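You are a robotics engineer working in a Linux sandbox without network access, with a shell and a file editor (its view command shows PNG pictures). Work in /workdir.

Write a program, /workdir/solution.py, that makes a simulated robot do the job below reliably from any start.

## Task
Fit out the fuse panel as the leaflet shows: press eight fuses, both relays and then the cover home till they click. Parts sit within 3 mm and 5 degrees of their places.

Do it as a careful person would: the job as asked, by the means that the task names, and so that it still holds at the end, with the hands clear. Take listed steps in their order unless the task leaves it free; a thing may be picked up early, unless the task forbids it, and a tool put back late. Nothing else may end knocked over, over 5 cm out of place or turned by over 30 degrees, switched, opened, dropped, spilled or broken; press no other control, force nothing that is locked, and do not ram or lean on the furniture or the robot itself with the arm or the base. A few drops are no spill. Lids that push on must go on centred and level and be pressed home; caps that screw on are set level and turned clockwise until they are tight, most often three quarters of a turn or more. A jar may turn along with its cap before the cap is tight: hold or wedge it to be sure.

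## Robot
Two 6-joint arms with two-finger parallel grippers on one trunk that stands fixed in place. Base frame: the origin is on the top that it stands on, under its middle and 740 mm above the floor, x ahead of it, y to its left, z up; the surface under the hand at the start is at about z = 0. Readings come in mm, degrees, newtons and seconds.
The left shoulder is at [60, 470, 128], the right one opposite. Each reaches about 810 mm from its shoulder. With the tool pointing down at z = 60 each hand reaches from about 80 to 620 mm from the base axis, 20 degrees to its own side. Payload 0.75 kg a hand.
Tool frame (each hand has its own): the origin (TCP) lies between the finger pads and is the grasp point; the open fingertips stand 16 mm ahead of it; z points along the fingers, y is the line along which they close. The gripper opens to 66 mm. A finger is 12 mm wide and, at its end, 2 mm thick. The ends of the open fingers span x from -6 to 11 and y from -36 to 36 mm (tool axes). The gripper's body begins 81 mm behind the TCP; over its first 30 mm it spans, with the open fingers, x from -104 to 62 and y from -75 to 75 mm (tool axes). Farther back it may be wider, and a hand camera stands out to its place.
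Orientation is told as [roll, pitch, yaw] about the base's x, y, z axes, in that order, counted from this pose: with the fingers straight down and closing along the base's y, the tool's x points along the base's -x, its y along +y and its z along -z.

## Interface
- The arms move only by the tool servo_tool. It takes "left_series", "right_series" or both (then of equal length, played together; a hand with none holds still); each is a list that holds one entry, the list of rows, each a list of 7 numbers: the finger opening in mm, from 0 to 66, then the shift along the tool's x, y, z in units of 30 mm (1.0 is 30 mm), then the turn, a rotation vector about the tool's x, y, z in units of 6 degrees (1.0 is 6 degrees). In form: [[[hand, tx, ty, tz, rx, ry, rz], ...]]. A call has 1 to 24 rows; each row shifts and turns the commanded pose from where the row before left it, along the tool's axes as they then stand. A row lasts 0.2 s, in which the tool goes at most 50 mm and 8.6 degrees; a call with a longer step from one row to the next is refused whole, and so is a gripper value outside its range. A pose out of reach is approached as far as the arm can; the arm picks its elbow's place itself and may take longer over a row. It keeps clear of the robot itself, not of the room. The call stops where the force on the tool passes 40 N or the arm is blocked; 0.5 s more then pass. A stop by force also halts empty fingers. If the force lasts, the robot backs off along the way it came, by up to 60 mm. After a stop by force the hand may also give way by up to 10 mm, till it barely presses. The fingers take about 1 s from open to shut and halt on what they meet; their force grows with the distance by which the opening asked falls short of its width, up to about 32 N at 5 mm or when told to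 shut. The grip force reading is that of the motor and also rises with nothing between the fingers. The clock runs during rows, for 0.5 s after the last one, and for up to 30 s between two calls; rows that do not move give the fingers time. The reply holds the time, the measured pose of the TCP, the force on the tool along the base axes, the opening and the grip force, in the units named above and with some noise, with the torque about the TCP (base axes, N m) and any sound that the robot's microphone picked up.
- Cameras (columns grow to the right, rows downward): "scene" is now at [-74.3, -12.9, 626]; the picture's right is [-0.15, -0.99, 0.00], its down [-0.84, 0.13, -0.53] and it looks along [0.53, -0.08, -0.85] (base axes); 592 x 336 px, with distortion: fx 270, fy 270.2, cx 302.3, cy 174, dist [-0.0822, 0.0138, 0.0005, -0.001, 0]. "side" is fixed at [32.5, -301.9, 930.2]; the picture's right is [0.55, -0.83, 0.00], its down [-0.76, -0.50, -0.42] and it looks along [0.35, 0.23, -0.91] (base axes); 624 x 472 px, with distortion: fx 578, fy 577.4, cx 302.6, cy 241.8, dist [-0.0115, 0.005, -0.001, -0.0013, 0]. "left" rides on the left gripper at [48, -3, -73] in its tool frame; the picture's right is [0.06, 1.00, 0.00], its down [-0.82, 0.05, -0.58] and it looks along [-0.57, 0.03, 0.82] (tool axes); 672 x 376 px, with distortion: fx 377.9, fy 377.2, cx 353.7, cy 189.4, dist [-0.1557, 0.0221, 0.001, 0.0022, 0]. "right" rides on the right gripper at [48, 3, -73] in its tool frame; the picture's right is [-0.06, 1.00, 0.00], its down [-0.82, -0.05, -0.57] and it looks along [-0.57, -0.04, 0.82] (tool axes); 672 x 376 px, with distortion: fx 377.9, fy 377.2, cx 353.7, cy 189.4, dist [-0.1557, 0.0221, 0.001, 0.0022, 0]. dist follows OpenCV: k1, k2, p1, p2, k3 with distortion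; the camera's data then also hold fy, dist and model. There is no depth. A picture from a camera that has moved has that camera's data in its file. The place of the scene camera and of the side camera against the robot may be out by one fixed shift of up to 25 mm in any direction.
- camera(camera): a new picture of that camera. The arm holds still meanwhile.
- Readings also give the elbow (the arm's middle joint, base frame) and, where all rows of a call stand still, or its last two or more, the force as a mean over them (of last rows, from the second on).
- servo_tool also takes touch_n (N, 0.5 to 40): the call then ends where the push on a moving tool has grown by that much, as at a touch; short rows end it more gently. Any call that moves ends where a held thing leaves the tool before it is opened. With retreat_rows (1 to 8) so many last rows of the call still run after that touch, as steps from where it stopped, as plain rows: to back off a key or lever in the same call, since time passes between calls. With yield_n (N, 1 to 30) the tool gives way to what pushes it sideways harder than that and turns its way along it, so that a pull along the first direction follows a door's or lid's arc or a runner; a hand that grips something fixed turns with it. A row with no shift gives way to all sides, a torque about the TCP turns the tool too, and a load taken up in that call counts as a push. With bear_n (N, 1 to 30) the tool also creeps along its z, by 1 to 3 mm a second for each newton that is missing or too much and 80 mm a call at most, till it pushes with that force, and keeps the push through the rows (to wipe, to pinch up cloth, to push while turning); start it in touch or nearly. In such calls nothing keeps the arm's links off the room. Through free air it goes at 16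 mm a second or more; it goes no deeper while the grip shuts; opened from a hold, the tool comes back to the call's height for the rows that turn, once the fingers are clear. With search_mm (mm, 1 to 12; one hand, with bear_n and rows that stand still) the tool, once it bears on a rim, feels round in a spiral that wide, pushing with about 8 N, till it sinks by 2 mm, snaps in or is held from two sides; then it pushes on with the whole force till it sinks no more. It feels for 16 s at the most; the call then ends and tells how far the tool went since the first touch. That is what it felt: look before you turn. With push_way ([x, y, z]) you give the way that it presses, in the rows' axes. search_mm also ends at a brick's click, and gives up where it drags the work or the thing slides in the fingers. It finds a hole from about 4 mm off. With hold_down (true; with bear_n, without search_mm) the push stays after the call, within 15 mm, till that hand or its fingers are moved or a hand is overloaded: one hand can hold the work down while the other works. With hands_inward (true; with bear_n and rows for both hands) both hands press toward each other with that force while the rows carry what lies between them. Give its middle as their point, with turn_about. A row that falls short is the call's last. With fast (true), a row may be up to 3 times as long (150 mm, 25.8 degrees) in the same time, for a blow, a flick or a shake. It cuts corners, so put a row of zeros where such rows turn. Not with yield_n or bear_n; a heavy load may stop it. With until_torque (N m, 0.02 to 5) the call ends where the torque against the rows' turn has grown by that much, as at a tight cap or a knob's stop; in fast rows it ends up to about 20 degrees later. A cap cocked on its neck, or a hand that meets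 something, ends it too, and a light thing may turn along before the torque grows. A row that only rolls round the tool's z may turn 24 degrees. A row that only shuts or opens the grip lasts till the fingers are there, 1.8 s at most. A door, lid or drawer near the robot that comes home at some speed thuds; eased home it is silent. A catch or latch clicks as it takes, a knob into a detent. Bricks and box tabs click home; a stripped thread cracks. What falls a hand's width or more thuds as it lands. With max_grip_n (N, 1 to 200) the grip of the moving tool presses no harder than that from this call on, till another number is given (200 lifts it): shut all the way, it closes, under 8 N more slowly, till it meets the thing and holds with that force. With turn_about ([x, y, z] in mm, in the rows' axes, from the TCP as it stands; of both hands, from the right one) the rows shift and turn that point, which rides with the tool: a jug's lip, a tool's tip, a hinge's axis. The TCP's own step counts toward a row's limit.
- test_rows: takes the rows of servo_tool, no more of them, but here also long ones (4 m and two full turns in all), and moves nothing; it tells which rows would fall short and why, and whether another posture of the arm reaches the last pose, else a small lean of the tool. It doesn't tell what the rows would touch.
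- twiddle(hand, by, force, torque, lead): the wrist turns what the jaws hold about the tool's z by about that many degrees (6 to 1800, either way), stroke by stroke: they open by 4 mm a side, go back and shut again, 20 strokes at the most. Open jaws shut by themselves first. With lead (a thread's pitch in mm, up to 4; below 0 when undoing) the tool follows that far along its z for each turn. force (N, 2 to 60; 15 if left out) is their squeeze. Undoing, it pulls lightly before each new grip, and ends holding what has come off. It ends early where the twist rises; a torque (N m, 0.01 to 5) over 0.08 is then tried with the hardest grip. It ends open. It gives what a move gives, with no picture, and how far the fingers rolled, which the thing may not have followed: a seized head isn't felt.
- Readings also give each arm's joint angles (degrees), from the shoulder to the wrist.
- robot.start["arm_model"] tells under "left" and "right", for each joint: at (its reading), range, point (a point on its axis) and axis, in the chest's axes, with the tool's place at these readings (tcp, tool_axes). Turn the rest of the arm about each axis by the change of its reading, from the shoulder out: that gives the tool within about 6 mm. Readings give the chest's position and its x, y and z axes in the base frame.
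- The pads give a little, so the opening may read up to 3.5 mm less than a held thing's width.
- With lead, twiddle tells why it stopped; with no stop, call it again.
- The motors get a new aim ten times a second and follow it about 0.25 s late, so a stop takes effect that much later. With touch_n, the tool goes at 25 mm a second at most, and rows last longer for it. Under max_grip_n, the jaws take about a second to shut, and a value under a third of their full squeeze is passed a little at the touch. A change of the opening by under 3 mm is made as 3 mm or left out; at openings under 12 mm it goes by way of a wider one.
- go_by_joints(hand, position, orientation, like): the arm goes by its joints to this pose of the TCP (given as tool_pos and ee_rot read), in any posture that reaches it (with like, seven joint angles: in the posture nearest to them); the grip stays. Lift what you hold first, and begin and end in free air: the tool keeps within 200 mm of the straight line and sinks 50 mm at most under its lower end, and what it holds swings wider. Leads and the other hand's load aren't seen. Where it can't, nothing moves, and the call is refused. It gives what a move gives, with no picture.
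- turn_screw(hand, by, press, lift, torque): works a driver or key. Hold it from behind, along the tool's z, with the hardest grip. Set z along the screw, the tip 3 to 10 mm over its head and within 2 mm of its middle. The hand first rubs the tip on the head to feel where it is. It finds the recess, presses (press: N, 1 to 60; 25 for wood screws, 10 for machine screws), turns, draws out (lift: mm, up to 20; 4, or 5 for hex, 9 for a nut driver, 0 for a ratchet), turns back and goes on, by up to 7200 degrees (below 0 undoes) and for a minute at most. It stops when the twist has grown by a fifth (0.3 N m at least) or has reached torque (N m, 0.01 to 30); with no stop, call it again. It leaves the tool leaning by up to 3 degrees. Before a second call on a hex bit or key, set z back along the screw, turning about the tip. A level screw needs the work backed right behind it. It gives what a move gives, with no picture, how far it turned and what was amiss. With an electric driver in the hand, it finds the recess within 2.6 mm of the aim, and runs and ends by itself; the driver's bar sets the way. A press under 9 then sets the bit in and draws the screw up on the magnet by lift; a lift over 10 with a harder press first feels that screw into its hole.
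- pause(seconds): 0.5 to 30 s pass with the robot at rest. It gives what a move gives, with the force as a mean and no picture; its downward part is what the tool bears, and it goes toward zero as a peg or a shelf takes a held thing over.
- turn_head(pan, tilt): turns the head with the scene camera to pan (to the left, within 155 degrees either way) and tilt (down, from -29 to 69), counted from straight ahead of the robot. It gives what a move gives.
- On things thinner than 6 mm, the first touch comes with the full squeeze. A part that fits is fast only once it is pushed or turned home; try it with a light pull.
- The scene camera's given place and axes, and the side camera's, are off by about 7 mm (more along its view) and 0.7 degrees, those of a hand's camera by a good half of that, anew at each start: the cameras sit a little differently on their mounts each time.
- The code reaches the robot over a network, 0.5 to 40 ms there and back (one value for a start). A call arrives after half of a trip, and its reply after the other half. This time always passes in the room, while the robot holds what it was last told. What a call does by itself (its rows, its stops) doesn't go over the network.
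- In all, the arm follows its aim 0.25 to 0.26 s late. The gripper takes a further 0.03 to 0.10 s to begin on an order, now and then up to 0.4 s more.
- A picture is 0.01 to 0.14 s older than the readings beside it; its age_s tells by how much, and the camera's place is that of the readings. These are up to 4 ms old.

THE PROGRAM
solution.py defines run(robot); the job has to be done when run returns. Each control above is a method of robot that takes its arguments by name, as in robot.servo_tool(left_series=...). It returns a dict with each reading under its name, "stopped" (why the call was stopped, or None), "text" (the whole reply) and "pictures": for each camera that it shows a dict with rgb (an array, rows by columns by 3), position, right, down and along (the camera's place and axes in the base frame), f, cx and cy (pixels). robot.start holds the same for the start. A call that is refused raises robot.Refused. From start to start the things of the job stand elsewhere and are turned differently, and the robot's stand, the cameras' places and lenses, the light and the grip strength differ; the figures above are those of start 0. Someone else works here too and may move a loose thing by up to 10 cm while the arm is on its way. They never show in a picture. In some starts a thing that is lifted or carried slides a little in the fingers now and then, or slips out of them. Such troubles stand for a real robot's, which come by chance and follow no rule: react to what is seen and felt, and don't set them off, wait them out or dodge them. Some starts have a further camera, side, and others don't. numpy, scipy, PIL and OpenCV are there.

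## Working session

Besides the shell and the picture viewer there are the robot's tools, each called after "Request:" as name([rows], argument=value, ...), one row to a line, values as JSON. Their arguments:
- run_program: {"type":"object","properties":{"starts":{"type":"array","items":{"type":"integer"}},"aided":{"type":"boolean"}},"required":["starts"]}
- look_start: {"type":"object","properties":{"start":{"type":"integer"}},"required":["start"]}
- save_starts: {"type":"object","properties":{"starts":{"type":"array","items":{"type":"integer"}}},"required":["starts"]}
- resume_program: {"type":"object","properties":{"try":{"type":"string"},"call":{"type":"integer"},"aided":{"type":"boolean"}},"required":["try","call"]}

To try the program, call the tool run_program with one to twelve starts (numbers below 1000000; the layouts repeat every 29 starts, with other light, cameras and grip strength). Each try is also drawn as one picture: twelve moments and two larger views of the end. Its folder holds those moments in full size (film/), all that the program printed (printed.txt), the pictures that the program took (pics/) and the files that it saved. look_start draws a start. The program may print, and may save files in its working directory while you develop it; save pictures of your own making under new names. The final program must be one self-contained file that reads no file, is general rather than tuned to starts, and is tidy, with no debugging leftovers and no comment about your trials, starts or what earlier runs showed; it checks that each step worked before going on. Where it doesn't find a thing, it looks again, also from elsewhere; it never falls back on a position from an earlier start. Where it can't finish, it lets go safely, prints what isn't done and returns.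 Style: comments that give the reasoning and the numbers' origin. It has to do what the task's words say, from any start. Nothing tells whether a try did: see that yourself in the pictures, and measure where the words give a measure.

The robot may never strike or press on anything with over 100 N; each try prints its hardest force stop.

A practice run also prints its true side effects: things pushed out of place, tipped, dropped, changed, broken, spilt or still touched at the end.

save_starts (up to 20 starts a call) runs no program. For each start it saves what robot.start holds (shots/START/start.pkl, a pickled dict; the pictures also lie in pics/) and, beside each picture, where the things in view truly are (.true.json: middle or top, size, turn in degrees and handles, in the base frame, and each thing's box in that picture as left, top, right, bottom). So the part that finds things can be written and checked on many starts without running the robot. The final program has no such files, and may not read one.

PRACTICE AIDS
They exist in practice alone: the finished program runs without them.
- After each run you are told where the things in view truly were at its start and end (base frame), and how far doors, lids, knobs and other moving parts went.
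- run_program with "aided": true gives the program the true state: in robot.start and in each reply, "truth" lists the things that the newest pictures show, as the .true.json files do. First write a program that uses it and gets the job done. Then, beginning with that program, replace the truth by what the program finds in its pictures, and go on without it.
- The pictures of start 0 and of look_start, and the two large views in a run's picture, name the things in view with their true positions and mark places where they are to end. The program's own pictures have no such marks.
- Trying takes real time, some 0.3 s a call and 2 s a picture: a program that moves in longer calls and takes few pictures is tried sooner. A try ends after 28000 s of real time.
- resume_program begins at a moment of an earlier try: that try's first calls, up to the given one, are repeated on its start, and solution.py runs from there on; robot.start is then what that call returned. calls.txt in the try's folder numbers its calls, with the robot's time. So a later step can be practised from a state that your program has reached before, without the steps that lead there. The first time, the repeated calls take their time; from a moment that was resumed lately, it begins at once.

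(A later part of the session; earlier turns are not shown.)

View /workdir/v/a.png

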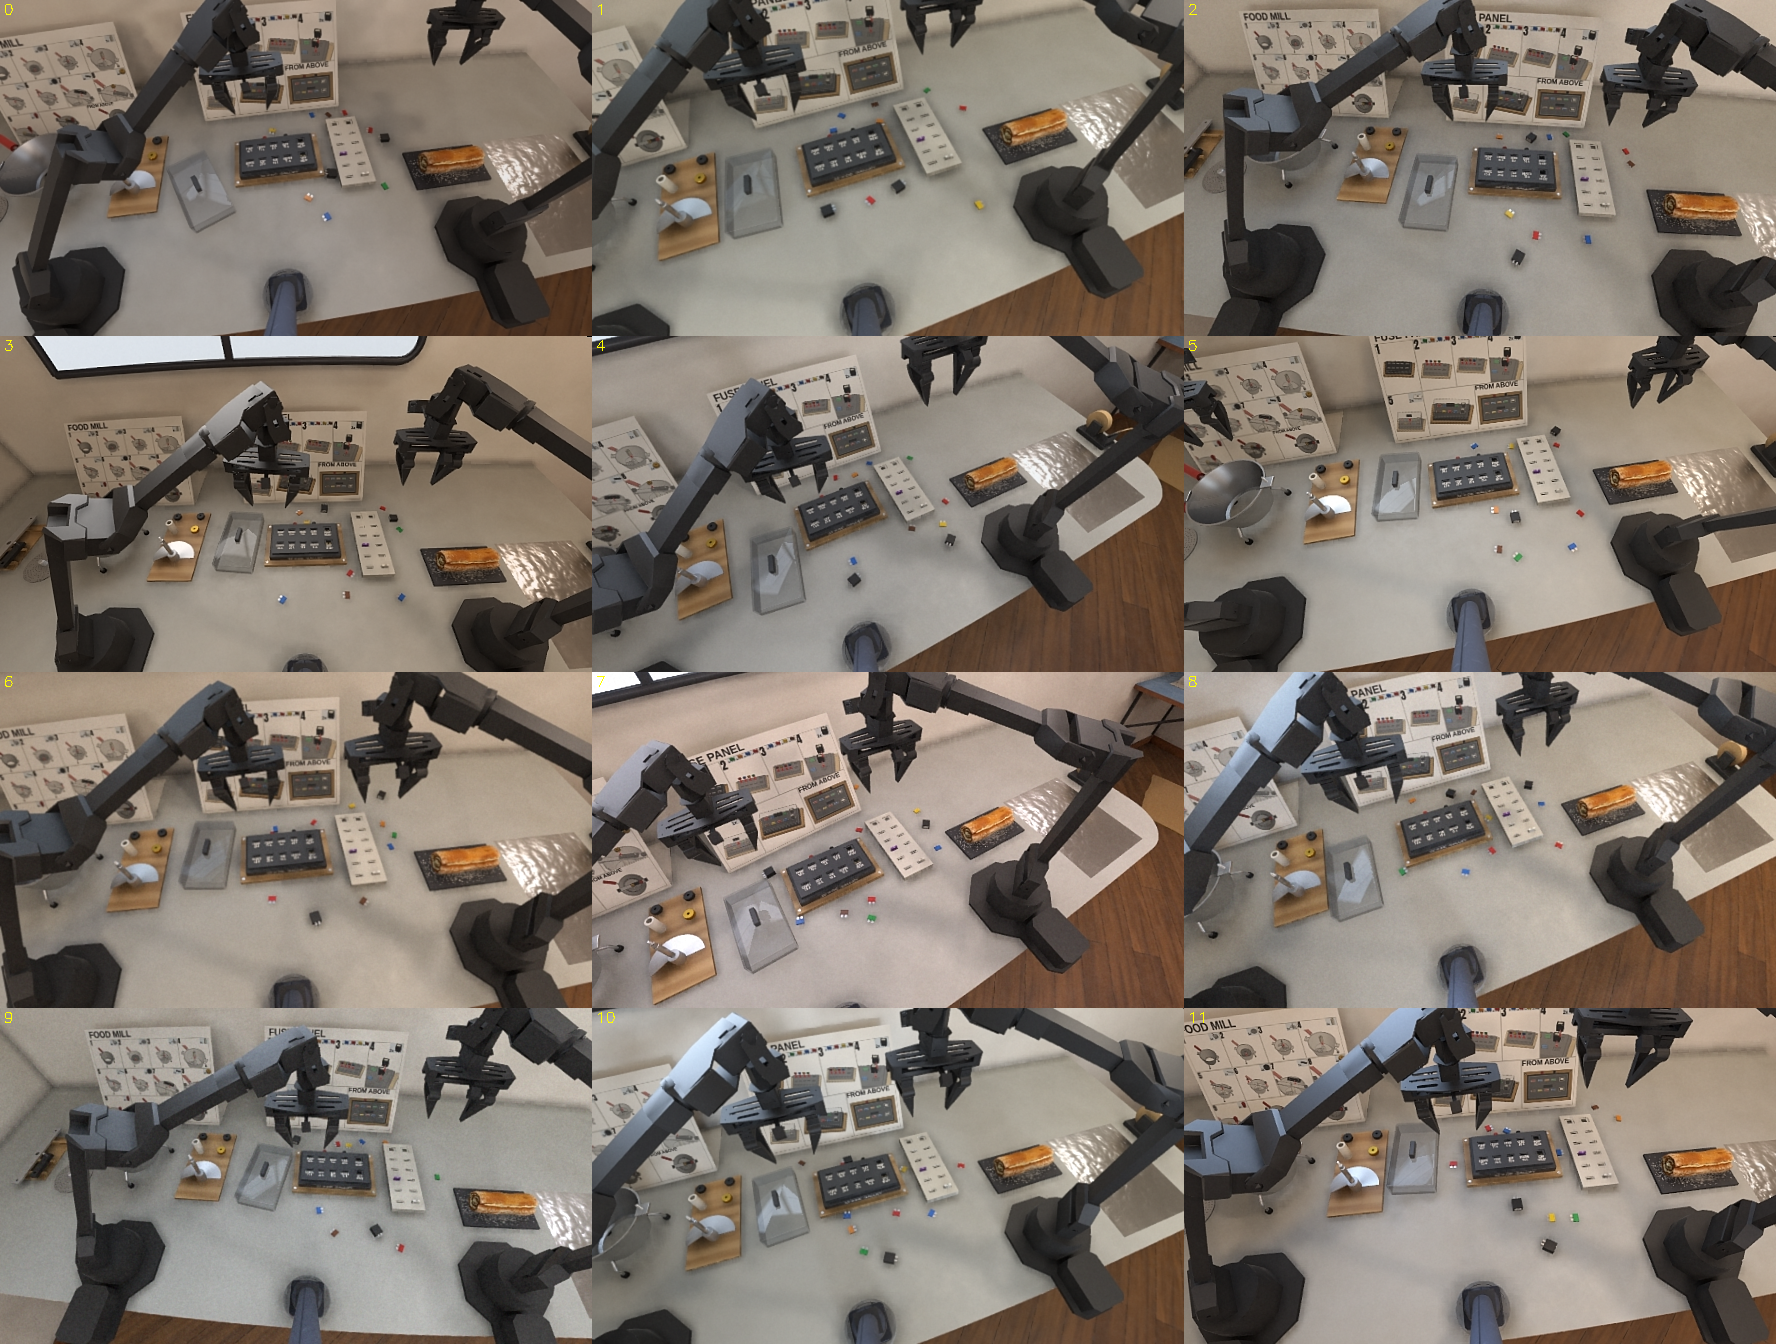

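View /workdir/v/d.png

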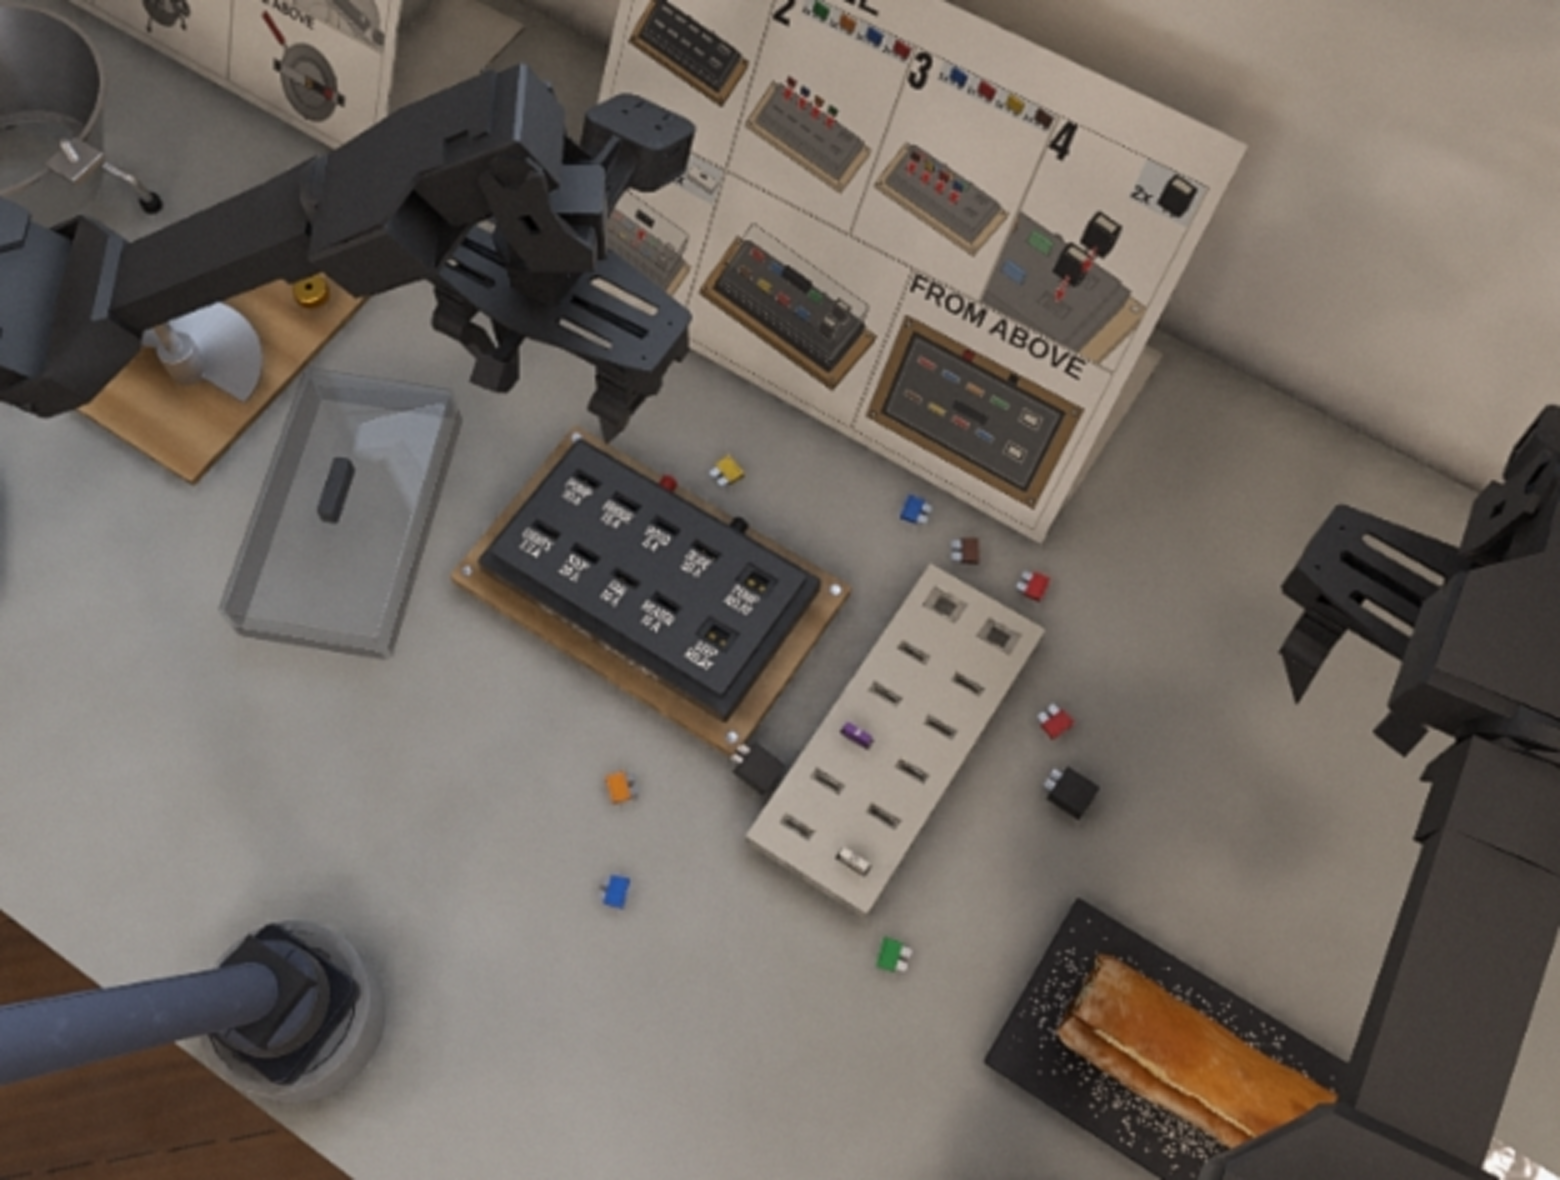

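View /workdir/v/b.png

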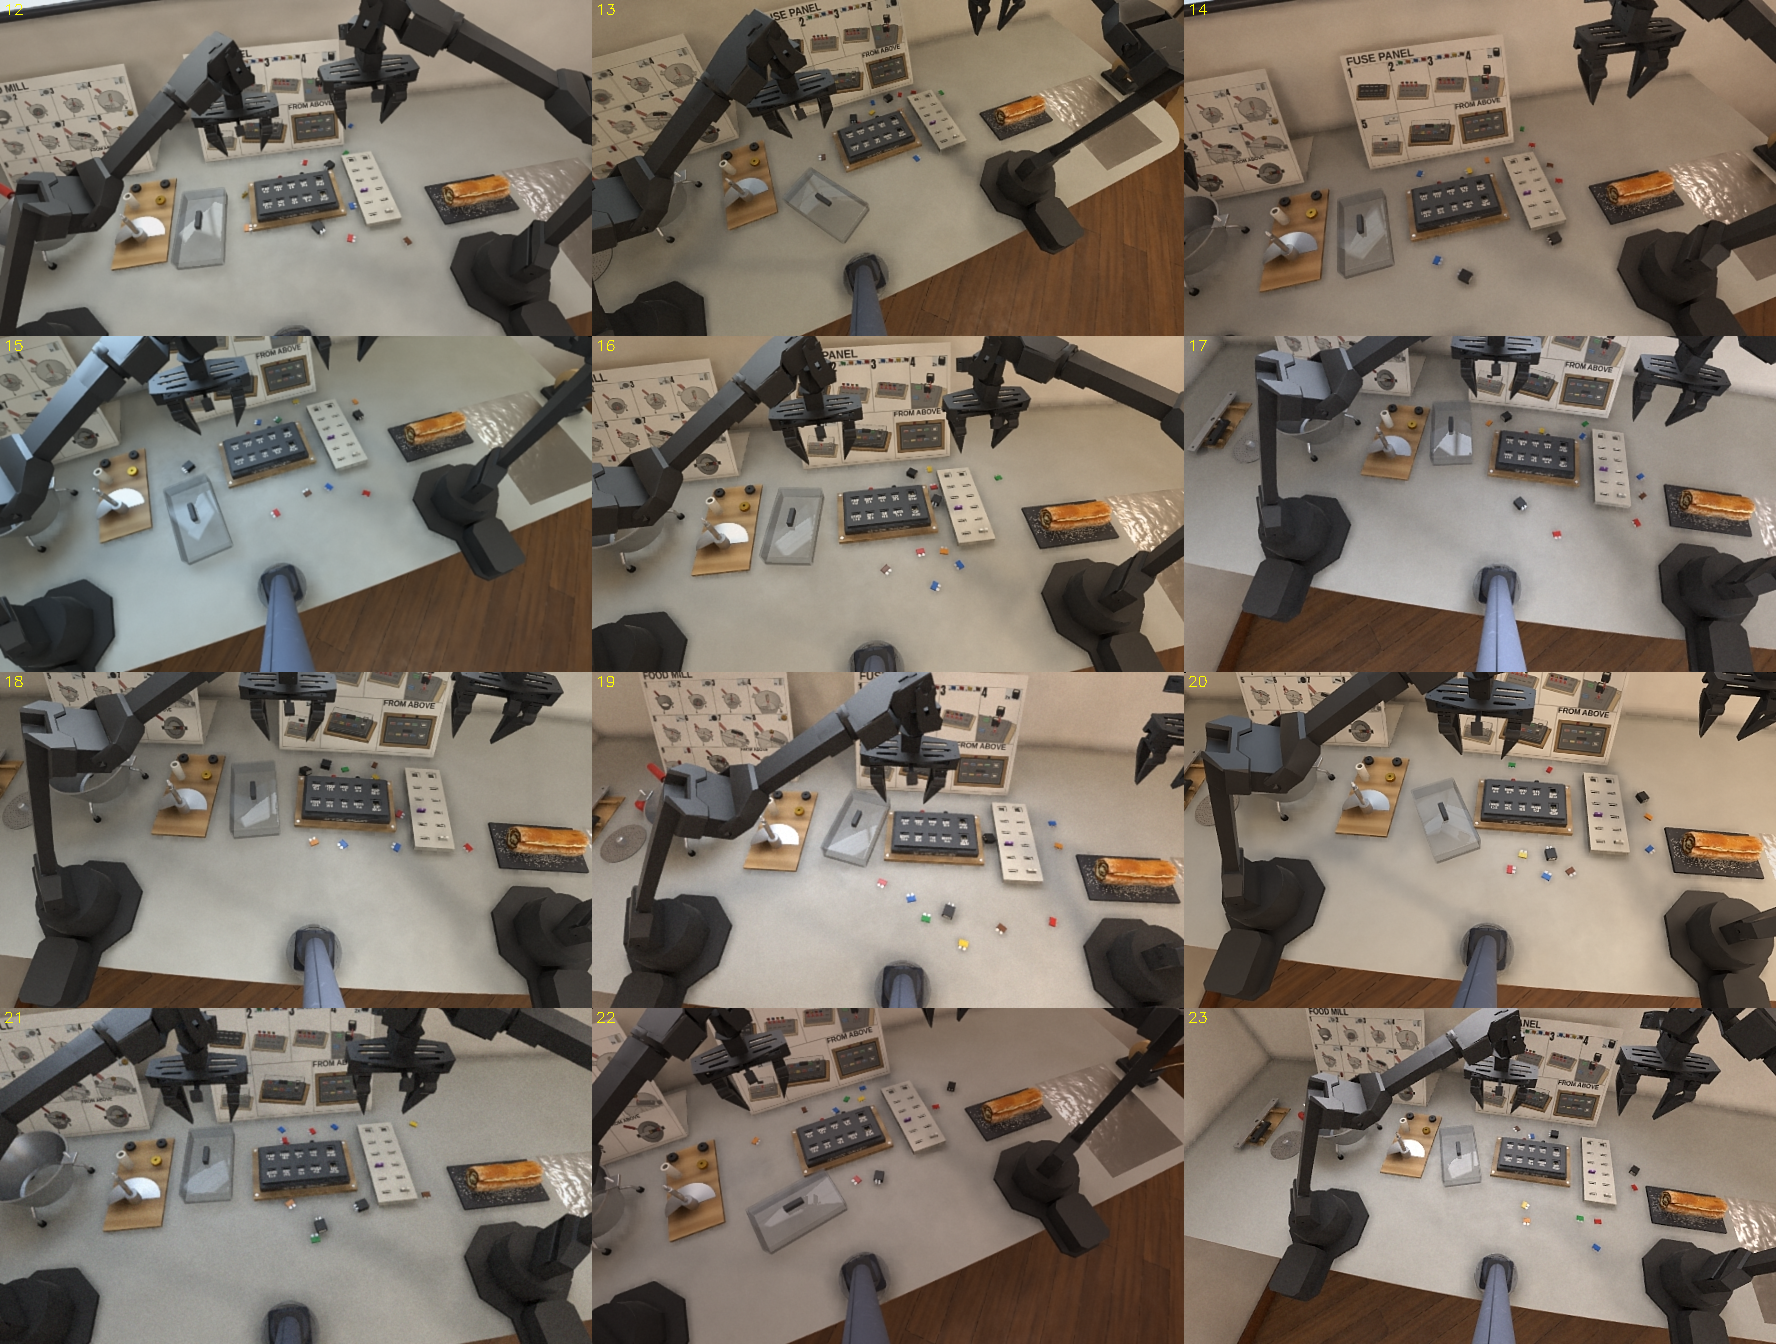

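```bash
cd /workdir; cat > truth.py <<'E'
import json,glob,pickle
def things(i):
    th={}
    for f in glob.glob(f'/workdir/shots/{i}/pics/*.true.json'):
        for t in json.load(open(f))['things']:
            th[(t['name'],tuple(t['centre']))]=t
    return [t for k,t in sorted(th.items())]
E
python3 - <<'E'
from truth import *
import numpy as np, cv2
names=set()
M=np.full((6*330,5*380,3),255,np.uint8)
col={'red':(0,0,255),'blue':(255,0,0),'green':(0,160,0),'yellow':(0,220,220),'orange':(0,128,255),'brown':(20,60,110),'purple':(160,0,160),'white':(200,200,200),'relay':(0,0,0)}
for i in range(30):
    th=things(i)
    ox=(i%5)*380; oy=(i//5)*330
    def P(x,y): return (int(ox+(330-y)*0.45),int(oy+(700-x)*0.45))
    cv2.putText(M,str(i),(ox+3,oy+15),0,0.5,(0,0,0),1)
    cv2.rectangle(M,(ox,oy),(ox+379,oy+329),(0,0,0),1)
    hy=None
    for t in th:
        names.add(t['name'])
        c=t['centre']; a=np.radians(t['yaw']); u=np.array([np.cos(a),np.sin(a)]); v=np.array([-u[1],u[0]])
        s=t['size']
        if t['name']=='fuse holder': hy=c[1]
        if t['tilt']>45: s=[s[0],s[2]]
        pts=np.array([P(*(np.array(c[:2])+u*s[0]/2*p+v*s[1]/2*q)) for p,q in((1,1),(1,-1),(-1,-1),(-1,1))])
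        cc=col.get(t['name'].split()[0],(128,128,128))
        cv2.polylines(M,[pts],True,cc,1 if cc==(128,128,128) else 2)
        if ('fuse' in t['name'] and 'blade' in t['name'] or t['name']=='relay') and (t['tilt'] not in (90,0) or c[2] not in (3,8,18)): print(i,t)
    cov=[t for t in th if 'cover' in t['name']]
    print(i,hy,[ (t['centre'],t['yaw'],t['tilt']) for t in cov], sum(('blade' in t['name'] and t['tilt']>0) for t in th), sum(t['name']=='relay' for t in th))
print(names)
cv2.imwrite('v/a.png',M)
E
```

```text
0 {'name': 'relay', 'centre': [283.0, -143.0, 12.0], 'size': [22.0, 15.0, 31.0], 'yaw': -1.0, 'tilt': 107, 'foot_top_z': [0.0, 24.0]}
0 -210.0 [([281.0, 196.0, 28.0], -156.0, 0)] 8 2
1 -260.0 [([331.0, 171.0, 28.0], 176.0, 0)] 8 2
2 -260.0 [([277.0, 150.0, 28.0], -1.0, 0)] 8 2
3 -210.0 [([364.0, 185.0, 28.0], 175.0, 0)] 8 2
4 -260.0 [([260.0, 138.0, 28.0], -7.0, 0)] 8 2
5 None [([362.0, 141.0, 28.0], -6.0, 0)] 8 2
6 -210.0 [([375.0, 190.0, 28.0], -6.0, 0)] 8 2
7 -310.0 [([304.0, 91.0, 28.0], -177.0, 0)] 8 2
8 -260.0 [([299.0, 187.0, 28.0], 0.0, 0)] 8 2
9 -260.0 [([325.0, 137.0, 28.0], -10.0, 0)] 8 2
10 -260.0 [([345.0, 152.0, 28.0], -175.0, 0)] 8 2
11 -310.0 [([378.0, 131.0, 28.0], -4.0, 0)] 8 2
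12 {'name': 'yellow blade fuse', 'centre': [393.0, 70.0, 9.0], 'size': [19.0, 5.0, 19.0], 'yaw': 133.0, 'tilt': 180, 'foot_top_z': [0.0, 19.0], 'box': [377, 55, 402, 79]}
12 -260.0 [([310.0, 177.0, 28.0], 177.0, 0)] 8 2
13 {'name': 'orange blade fuse', 'centre': [433.0, -275.0, 8.0], 'size': [19.0, 5.0, 19.0], 'yaw': 89.0, 'tilt': 131, 'foot_top_z': [0.0, 16.0]}
13 -360.0 [([206.0, 35.0, 28.0], -146.0, 0)] 8 2
14 None [([330.0, 160.0, 28.0], 3.0, 0)] 8 2
15 -260.0 [([222.0, 145.0, 28.0], 6.0, 0)] 8 2
16 -260.0 [([340.0, 161.0, 28.0], -8.0, 0)] 8 2
17 -260.0 [([400.0, 173.0, 28.0], -169.0, 0)] 8 2
18 {'name': 'relay', 'centre': [446.0, 44.0, 13.0], 'size': [22.0, 15.0, 31.0], 'yaw': -47.0, 'tilt': 74, 'foot_top_z': [-2.0, 27.0], 'box': [274, 120, 316, 159]}
18 -260.0 [([346.0, 157.0, 28.0], 9.0, 0)] 8 2
19 {'name': 'relay', 'centre': [354.0, -193.0, 12.0], 'size': [22.0, 15.0, 31.0], 'yaw': 17.0, 'tilt': 108, 'foot_top_z': [0.0, 24.0], 'box': [60, 73, 104, 110]}
19 -260.0 [([369.0, 129.0, 28.0], -13.0, 0)] 8 2
20 -260.0 [([294.0, 127.0, 28.0], -153.0, 0)] 8 2
21 -260.0 [([388.0, 159.0, 28.0], -2.0, 0)] 8 2
22 -260.0 [([199.0, 91.0, 28.0], -79.0, 0)] 8 2
23 -260.0 [([333.0, 162.0, 28.0], 18.0, 0)] 8 2
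24 None [([269.0, 123.0, 28.0], 19.0, 0)] 8 2
25 None [([251.0, 73.0, 28.0], 5.0, 0)] 8 2
26 -260.0 [([277.0, 127.0, 28.0], -161.0, 0)] 8 2
27 {'name': 'yellow blade fuse', 'centre': [274.0, -228.0, 8.0], 'size': [19.0, 5.0, 19.0], 'yaw': -51.0, 'tilt': 128, 'foot_top_z': [0.0, 16.0]}
27 -341.0 [([253.0, 104.0, 28.0], -10.0, 0)] 8 2
28 -260.0 [([177.0, 120.0, 28.0], 8.0, 0)] 8 2
29 {'name': 'relay', 'centre': [283.0, -143.0, 12.0], 'size': [22.0, 15.0, 31.0], 'yaw': -1.0, 'tilt': 107, 'foot_top_z': [0.0, 24.0], 'box': [88, -23, 140, 21]}
29 -210.0 [([281.0, 196.0, 28.0], -156.0, 0)] 8 2
{'green blade fuse', 'blue blade fuse', 'yellow blade fuse', 'leaflet', 'thumb nut', 'orange blade fuse', 'bearing sleeve', 'relay', 'brass crank nut', 'small pumpkin roll', 'sugared slate board', 'purple blade fuse', 'clear panel cover', 'red blade fuse', 'white blade fuse', 'food mill bowl', 'fuse holder', 'mill parts board', 'brown blade fuse', 'mill paddle'}
```

View /workdir/v/a.png

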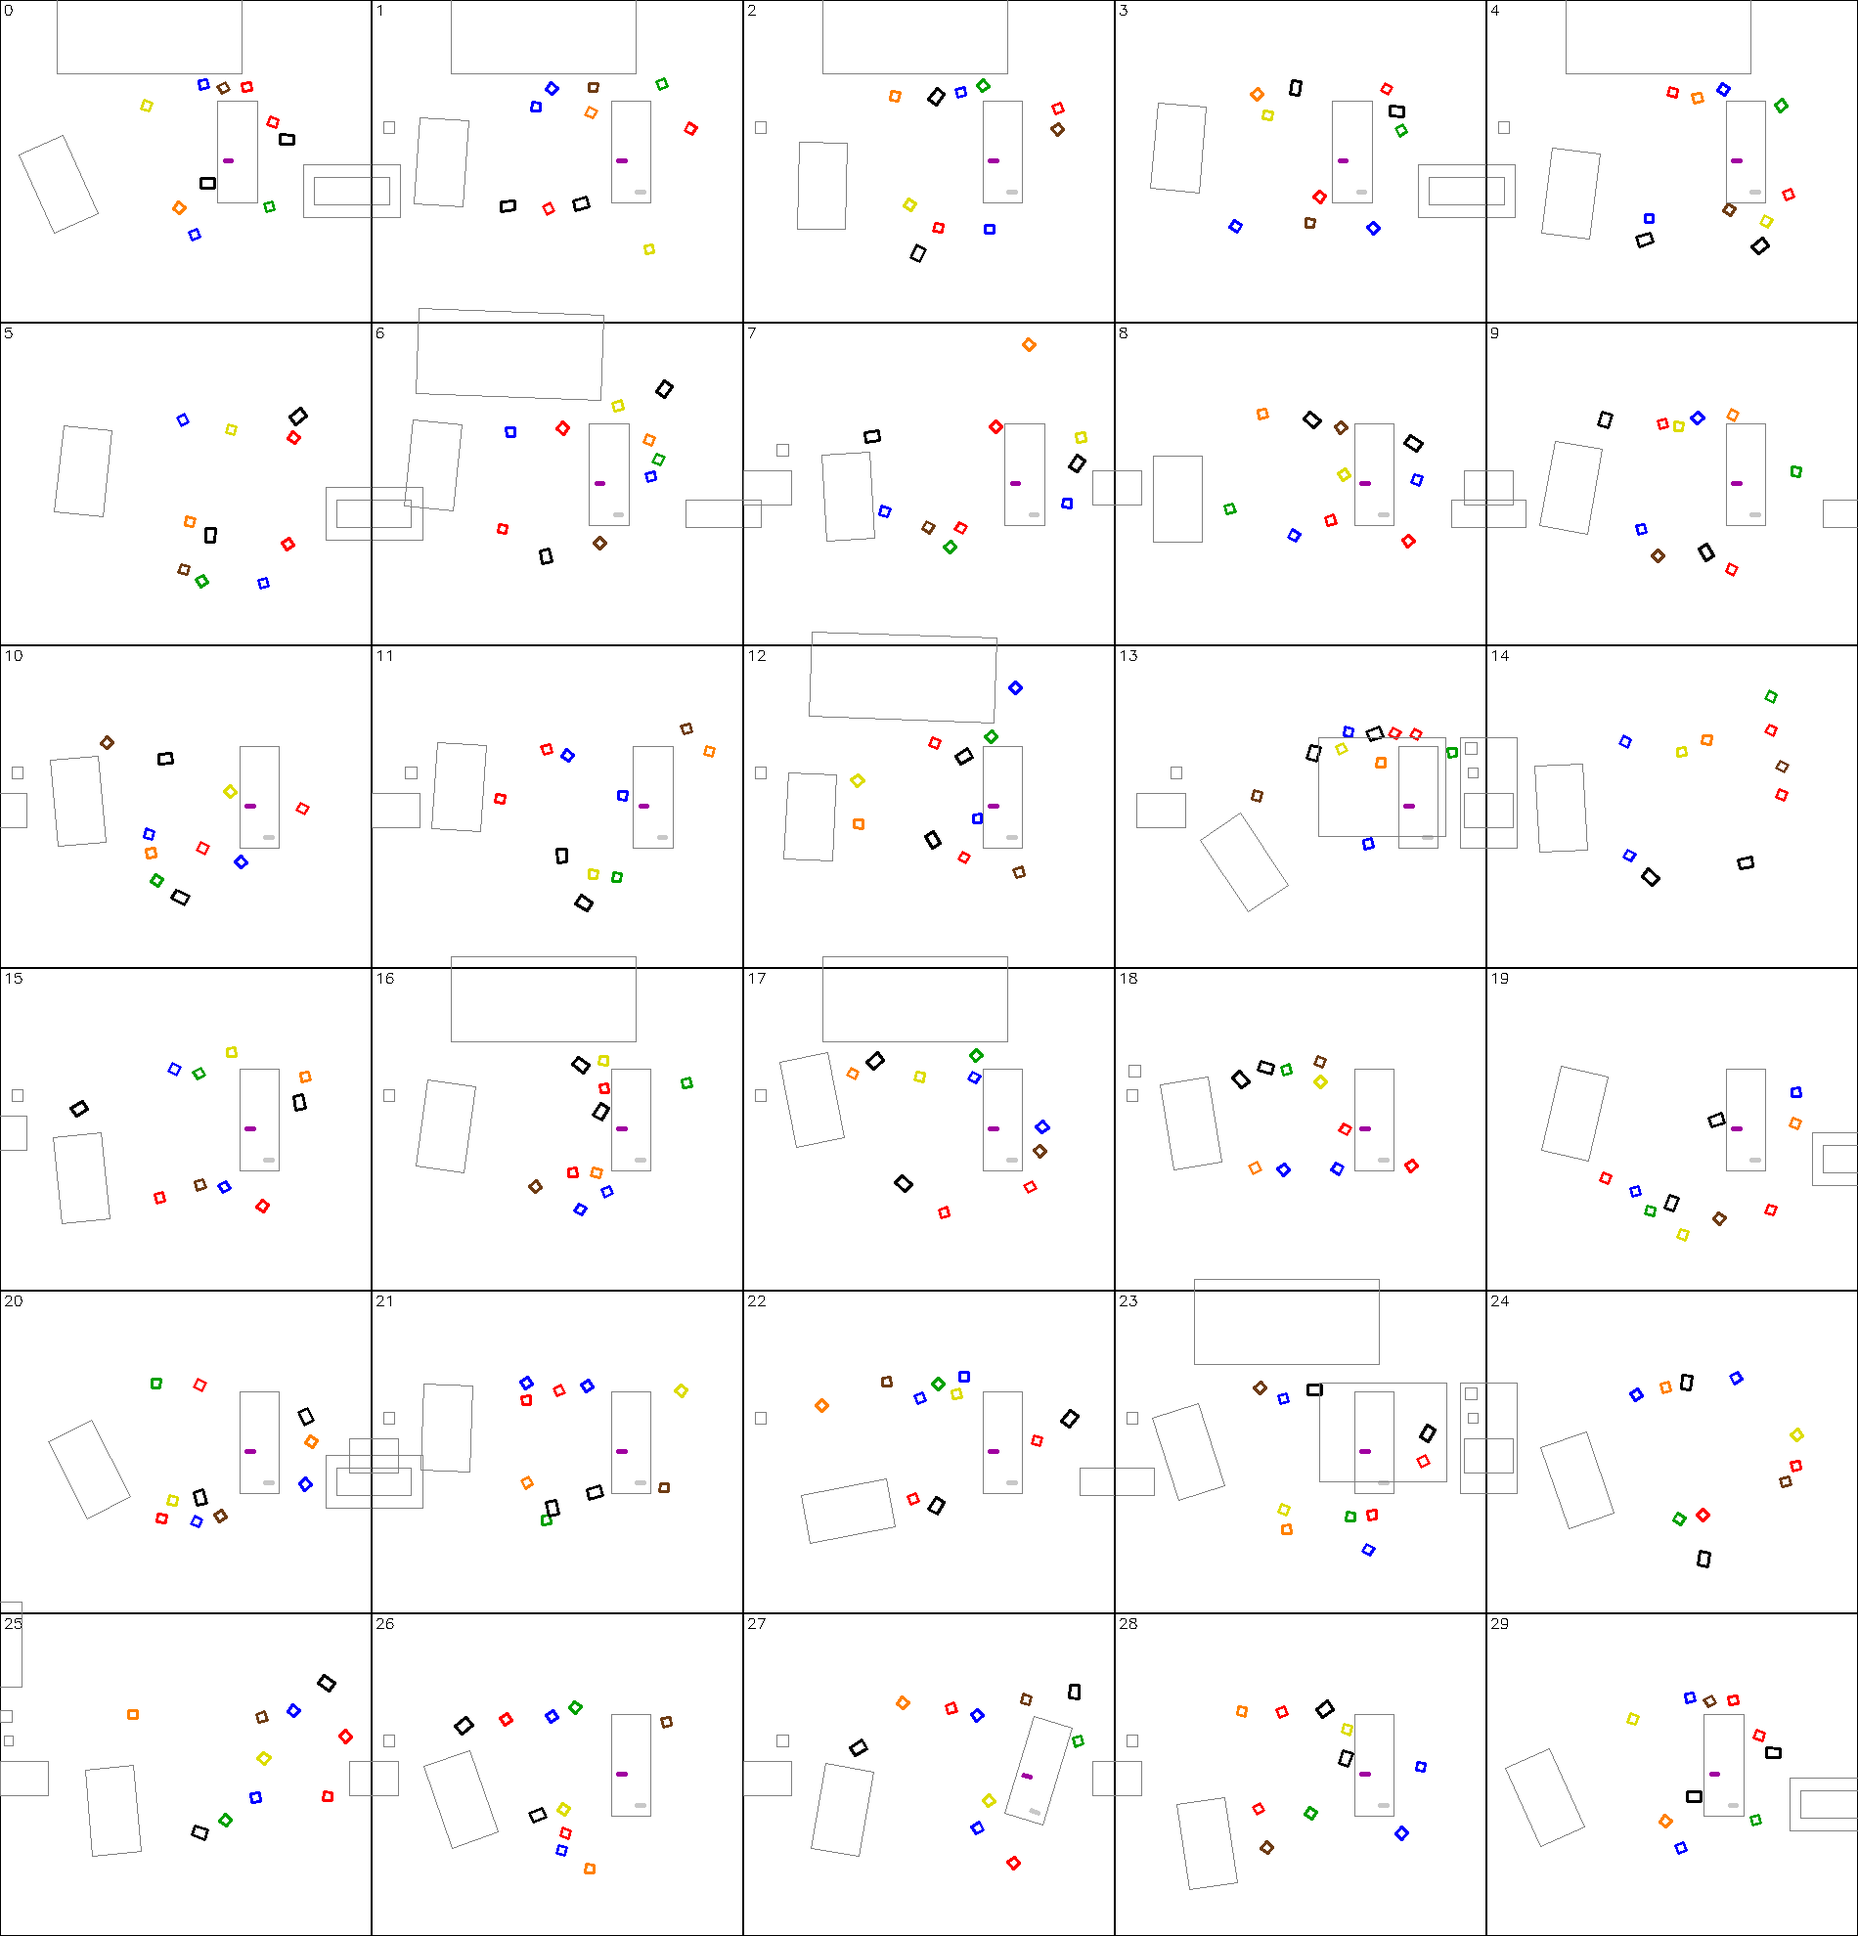

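```bash
cd /workdir; cat > solution.py <<'E'
import numpy as np, time, os, pickle
from scipy.spatial.transform import Rotation as Rot
R0=np.diag([-1.,1,-1])
def ori(r,p,y): return Rot.from_euler('xyz',[r,p,y],degrees=True).as_matrix()@R0
def run(robot):
    print(os.getcwd(), os.listdir('.'))
    st=dict(robot.start)
    def pose(h): return np.array(st[h+'_tool_pos']), ori(*st[h+'_ee_rot'])
    def move(h,p,R,gap=66,**kw):
        p0,Ra=pose(h)
        rv=Rot.from_matrix(Ra.T@R).as_rotvec()
        n=int(max(2,np.ceil(np.linalg.norm(p-p0)/35),np.ceil(np.degrees(np.linalg.norm(rv))/8)))
        rows=[];Rk=Ra
        for k in range(n):
            rows.append([gap,*(Rk.T@(np.array(p)-p0)/n/30),*(np.degrees(rv)/n/6)])
            Rk=Rk@Rot.from_rotvec(rv/n).as_matrix()
        rows=[[float(v) for v in r] for r in rows]
        t=time.time()
        r=robot.servo_tool(**{h+'_series':[rows]},**kw)
        st.update(r)
        print('move',h,p,'->',r[h+'_tool_pos'],r[h+'_ee_rot'],r[h+'_force'],r['stopped'],list(r['pictures']),round(time.time()-t,2),r['time_s'])
        return r
    def zero(h,gap=66,n=2):
        r=robot.servo_tool(**{h+'_series':[[[gap,0,0,0,0,0,0]]*n]}); st.update(r)
        print('zero',r[h+'_tool_pos'],r[h+'_ee_rot'],r[h+'_force'],r[h+'_finger_gap'],r['time_s'])
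        return r
    def pic(c):
        t=time.time(); r=robot.camera(camera=c); print('pic',c,round(time.time()-t,2),r.get('time_s')); return r
    r=move('left',np.array([300,300,230.]),ori(0,0,0)); print(r['text']); print(r.keys())
    zero('left');zero('left');zero('left')
    r=pic('scene'); print(r['text'],r.keys())
    move('right',np.array([330,-60,200.]),ori(0,0,0)); pic('right')
    zero('right');zero('right')
    move('right',np.array([400,-60,130.]),ori(0,-30,0)); pic('right')
    move('right',np.array([400,-160,130.]),ori(0,-30,0)); pic('right')
    move('right',np.array([340,-30,100.]),ori(0,0,0)); pic('right')
    move('right',np.array([340,-30,90.]),ori(0,35,0)); pic('right')
    move('right',np.array([340,-90,65.]),ori(0,35,0)); pic('right')
    move('right',np.array([340,-90,65.]),ori(0,0,0)); pic('right')
    move('right',np.array([240,-90,70.]),ori(0,0,0)); pic('right')
    move('right',np.array([230,-77,35.]),ori(0,0,0)); pic('right')
    zero('right',0,6); pic('right')
    zero('right',19,6); pic('right')
    move('right',np.array([230,-77,120.]),ori(0,0,0))
    move('right',np.array([383,-322,120.]),ori(0,0,0))
    move('right',np.array([383,-322,45.]),ori(0,0,90)); pic('right')
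    move('right',np.array([383,-322,150.]),ori(0,0,0))
    move('left',np.array([281,196,120.]),ori(0,0,0)); pic('left')
    robot.turn_head(pan=0,tilt=35); pic('scene'); pic('side')
E
```

```text
(no output)
```

Request:
run_program(starts=[0])

```text
start 0: the program ran to its end; ended at 36 s after 39 calls; force stops 0; side effects: none; picture: runs/003_start0/film.png
truly, at the start (base frame, mm): red blade fuse middle [502.0, -231.0, 3.0], turned 7.0 degrees; blue blade fuse middle [508.0, -133.0, 3.0], turned -170.0 degrees; orange blade fuse middle [227.0, -77.0, 3.0], turned -130.0 degrees; green blade fuse middle [230.0, -282.0, 3.0], turned -165.0 degrees; brown blade fuse middle [500.0, -178.0, 3.0], turned 31.0 degrees; yellow blade fuse middle [459.0, -3.0, 3.0], turned 70.0 degrees; red blade fuse middle [422.0, -291.0, 3.0], turned -20.0 degrees; blue blade fuse middle [167.0, -112.0, 3.0], turned 20.0 degrees; relay middle [383.0, -322.0, 8.0], turned -3.0 degrees; relay middle [283.0, -143.0, 12.0], turned -1.0 degrees; clear panel cover middle [281.0, 196.0, 28.0], turned -156.0 degrees; small pumpkin roll middle [265.0, -470.0, 37.0], turned -90.0 degrees; sugared slate board middle [265.0, -470.0, 4.0], turned -90.0 degrees; purple blade fuse middle [335.0, -189.0, 18.0], turned -90.0 degrees; leaflet middle [629.0, -10.0, 133.0], turned -90.0 degrees; fuse holder middle [355.0, -210.0, 9.0], turned -90.0 degrees
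truly, at the end (base frame, mm): red blade fuse middle [502.0, -231.0, 3.0], turned 7.0 degrees; blue blade fuse middle [508.0, -133.0, 3.0], turned -170.0 degrees; orange blade fuse middle [227.0, -77.0, 3.0], turned -130.0 degrees; green blade fuse middle [230.0, -282.0, 3.0], turned -165.0 degrees; brown blade fuse middle [500.0, -178.0, 3.0], turned 31.0 degrees; yellow blade fuse middle [459.0, -3.0, 3.0], turned 70.0 degrees; red blade fuse middle [422.0, -291.0, 3.0], turned -20.0 degrees; blue blade fuse middle [167.0, -112.0, 3.0], turned 20.0 degrees; relay middle [383.0, -322.0, 8.0], turned -3.0 degrees; relay middle [283.0, -143.0, 12.0], turned -1.0 degrees; clear panel cover middle [281.0, 196.0, 28.0], turned -156.0 degrees; fuse holder middle [355.0, -210.0, 9.0], turned -90.0 degrees; purple blade fuse middle [335.0, -189.0, 18.0], turned -90.0 degrees; white blade fuse middle [263.0, -231.0, 18.0], turned -90.0 degrees; mill paddle middle [325.0, 375.0, 62.0], turned -90.0 degrees; small pumpkin roll middle [265.0, -470.0, 37.0], turned -90.0 degrees
les', 'right_elbow', "left joints allow a turn about the tool's z of", 'chest position', 'chest axes', 'head pan, tilt', 'pictures'])
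zero [300.3, 301.3, 231.0] [-0.4, 0.2, 0.1] [5.4, -3.7, 2.1] 66.0 3.2
zero [300.4, 301.5, 231.2] [-0.4, 0.2, 0.1] [4.9, -3.6, 2.8] 66.0 4.1
zero [300.3, 301.5, 231.2] [-0.4, 0.2, 0.1] [4.5, -4.3, 2.2] 66.0 5.0
pic scene 0.66 None
taken dict_keys(['stopped', 'text', 'taken', 'pictures'])
move right [330. -60. 200.] -> [326.5, -61.6, 197.4] [-0.7, -0.3, 0.2] [-6.7, -10.5, -4.0] None [] 1.83 7.7
pic right 0.67 None
zero [327.0, -61.1, 197.2] [-0.7, -0.4, 0.1] [-6.6, -9.2, -4.9] 66.0 8.6
zero [327.4, -61.3, 197.2] [-0.7, -0.4, 0.1] [-5.3, -9.5, -4.4] 66.0 9.5
move right [400. -60. 130.] -> [402.8, -59.9, 121.9] [-0.8, -29.0, -0.1] [4.8, 9.2, 0.1] None [] 0.8 10.8
pic right 0.87 None
move right [ 400. -160.  130.] -> [400.1, -158.7, 131.2] [0.1, -30.1, 0.0] [5.6, 7.0, -0.6] None [] 0.91 11.9
pic right 0.62 None
move right [340. -30. 100.] -> [341.2, -33.7, 106.7] [0.4, -1.1, 0.3] [-5.8, -8.5, -2.4] None [] 0.95 13.5
pic right 0.65 None
move right [340. -30.  90.] -> [338.4, -28.6, 86.9] [-0.6, 35.4, -0.5] [-6.0, -6.3, -0.9] None [] 1.12 15.1
pic right 0.79 None
move right [340. -90.  65.] -> [342.3, -87.0, 56.8] [0.2, 35.8, 0.2] [10.6, 10.6, -0.8] None [] 0.64 16.1
pic right 0.83 None
move right [340. -90.  65.] -> [338.4, -91.5, 67.5] [0.0, 0.3, 0.3] [7.0, 9.0, -0.6] None [] 1.1 17.7
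pic right 0.64 None
move right [240. -90.  70.] -> [242.3, -88.8, 70.5] [-0.2, -0.9, 0.0] [4.1, 8.8, -1.8] None [] 0.78 18.8
pic right 0.65 None
move right [230. -77.  35.] -> [231.3, -75.9, 45.8] [0.8, -0.8, -0.2] [0.8, 0.4, 3.6] None [] 0.58 19.7
pic right 0.62 None
zero [231.1, -76.3, 43.7] [0.6, -0.7, -0.3] [-0.5, 0.0, 3.3] 0.0 22.2
pic right 0.93 None
zero [230.3, -76.6, 42.2] [0.8, -0.6, -0.3] [0.4, 1.7, 2.5] 19.0 24.4
pic right 0.65 None
move right [230. -77. 120.] -> [228.2, -80.9, 108.1] [-1.2, 0.5, 0.0] [0.6, 0.9, -3.9] None [] 0.85 25.5
move right [ 383. -322.  120.] -> [379.0, -318.8, 119.2] [0.8, 0.8, -0.2] [-1.8, -0.8, -3.6] None [] 1.31 27.8
move right [ 383. -322.   45.] -> [389.3, -319.5, 54.8] [-1.0, -1.0, 90.3] [0.5, 0.6, 4.0] None [] 1.89 30.7
pic right 0.7 None
move right [ 383. -322.  150.] -> [381.0, -324.1, 138.7] [-0.9, 1.2, 0.4] [0.3, 0.0, -5.2] None [] 1.69 33.6
move left [281. 196. 120.] -> [282.4, 198.7, 122.5] [0.1, -0.3, -0.2] [-1.8, 1.6, 0.3] None [] 1.13 35.1
pic left 0.62 None
pic scene 0.49 None
pic side 0.62 None
```

```bash
cd /workdir; ls -R runs/003_start0 | head -80; head -40 runs/003_start0/printed.txt; cat runs/003_start0/calls.txt | head -50
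```

```text
runs/003_start0:
calls.txt
film
film.png
pics
printed.txt
solution.py

runs/003_start0/film:
00_0s.png
01_5s.png
02_5s.png
03_11s.png
04_16s.png
05_22s.png
06_22s.png
07_28s.png
08_34s.png
09_36s.png
10_36s.png
11_36s.png

runs/003_start0/pics:
000_left.json
000_left.png
000_right.json
000_right.png
000_scene.json
000_scene.png
000_side.json
000_side.png
005_scene.json
005_scene.png
007_right.json
007_right.png
012_right.json
012_right.png
014_right.json
014_right.png
016_right.json
016_right.png
018_right.json
018_right.png
021_right.json
021_right.png
023_right.json
023_right.png
025_right.json
025_right.png
027_right.json
027_right.png
030_right.json
030_right.png
032_right.json
032_right.png
037_right.json
037_right.png
041_left.json
041_left.png
043_scene.json
043_scene.png
044_side.json
044_side.png
/workdir/runs/003_start0 ['.link', 'solution.py', 'printed.txt', 'pics']
move left [300. 300. 230.] -> [300.7, 301.1, 231.5] [-0.5, 0.1, 0.1] [4.4, -3.2, 2.8] None [] 1.55 2.3
time_s: 2.3
left_tool_pos: [300.7, 301.1, 231.5]
left_ee_rot: [-0.5, 0.1, 0.1]
left_force: [4.4, -3.2, 2.8]
left_wrist_torque: [0.13, 0.01, -0.03]
left_finger_gap: 66.0
left_grip_force: 0.1
left_joint angles: [34.7, -12.4, 0.0, 102.9, 0.5, 89.4, 34.8]
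left_elbow: [55.2, 474.1, 434.1]
right_tool_pos: [403.8, -424.2, 254.3]
right_ee_rot: [-0.1, 0.7, 0.1]
right_force: [3.2, 0.9, 2.8]
right_wrist_torque: [-0.06, 0.19, -0.05]
right_finger_gap: 66.0
right_grip_force: 0.1
right_joint angles: [7.6, -1.7, 0.0, 87.1, 0.0, 95.4, 7.5]
right_elbow: [110.1, -463.0, 429.9]
left joints allow a turn about the tool's z of: [210.0, -140.0]
chest position: [-0.2, 0.0, 128.1]
chest axes: [[1.0, 0.0, 0.0], [0.0, 1.0, 0.0], [0.0, 0.0, 1.0]]
head pan, tilt: [-8.6, 57.8]
dict_keys(['stopped', 'text', 'time_s', 'left_tool_pos', 'left_ee_rot', 'left_force', 'left_wrist_torque', 'left_finger_gap', 'left_grip_force', 'left_joint angles', 'left_elbow', 'right_tool_pos', 'right_ee_rot', 'right_force', 'right_wrist_torque', 'right_finger_gap', 'right_grip_force', 'right_joint angles', 'right_elbow', "left joints allow a turn about the tool's z of", 'chest position', 'chest axes', 'head pan, tilt', 'pictures'])
zero [300.3, 301.3, 231.0] [-0.4, 0.2, 0.1] [5.4, -3.7, 2.1] 66.0 3.2
zero [300.4, 301.5, 231.2] [-0.4, 0.2, 0.1] [4.9, -3.6, 2.8] 66.0 4.1
zero [300.3, 301.5, 231.2] [-0.4, 0.2, 0.1] [4.5, -4.3, 2.2] 66.0 5.0
pic scene 0.66 None
taken dict_keys(['stopped', 'text', 'taken', 'pictures'])
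move right [330. -60. 200.] -> [326.5, -61.6, 197.4] [-0.7, -0.3, 0.2] [-6.7, -10.5, -4.0] None [] 1.83 7.7
pic right 0.67 None
zero [327.0, -61.1, 197.2] [-0.7, -0.4, 0.1] [-6.6, -9.2, -4.9] 66.0 8.6
zero [327.4, -61.3, 197.2] [-0.7, -0.4, 0.1] [-5.3, -9.5, -4.4] 66.0 9.5
move right [400. -60. 130.] -> [402.8, -59.9, 121.9] [-0.8, -29.0, -0.1] [4.8, 9.2, 0.1] None [] 0.8 10.8
pic right 0.87 None
move right [ 400. -160.  130.] -> [400.1, -158.7, 131.2] [0.1, -30.1, 0.0] [5.6, 7.0, -0.6] None [] 0.91 11.9
pic right 0.62 None
move right [340. -30. 100.] -> [341.2, -33.7, 106.7] [0.4, -1.1, 0.3] [-5.8, -8.5, -2.4] None [] 0.95 13.5
pic right 0.65 None
move right [340. -30.  90.] -> [338.4, -28.6, 86.9] [-0.6, 35.4, -0.5] [-6.0, -6.3, -0.9] None [] 1.12 15.1
1 2.3 s servo_tool
2 3.2 s servo_tool
3 4.1 s servo_tool
4 5.0 s servo_tool
5 5.0 s camera
6 7.7 s servo_tool
7 7.7 s camera
8 8.6 s servo_tool
9 9.5 s servo_tool
10 10.8 s servo_tool
11 10.8 s camera
12 11.9 s servo_tool
13 12.0 s camera
14 13.5 s servo_tool
15 13.5 s camera
16 15.1 s servo_tool
17 15.1 s camera
18 16.1 s servo_tool
19 16.1 s camera
20 17.7 s servo_tool
21 17.7 s camera
22 18.8 s servo_tool
23 18.8 s camera
24 19.7 s servo_tool
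25 19.7 s camera
26 22.2 s servo_tool
27 22.2 s camera
28 24.4 s servo_tool
29 24.4 s camera
30 25.5 s servo_tool
31 27.8 s servo_tool
32 30.7 s servo_tool
33 30.7 s camera
34 33.6 s servo_tool
35 35.1 s servo_tool
36 35.1 s camera
37 36.4 s turn_head
38 36.4 s camera
39 36.4 s camera
```

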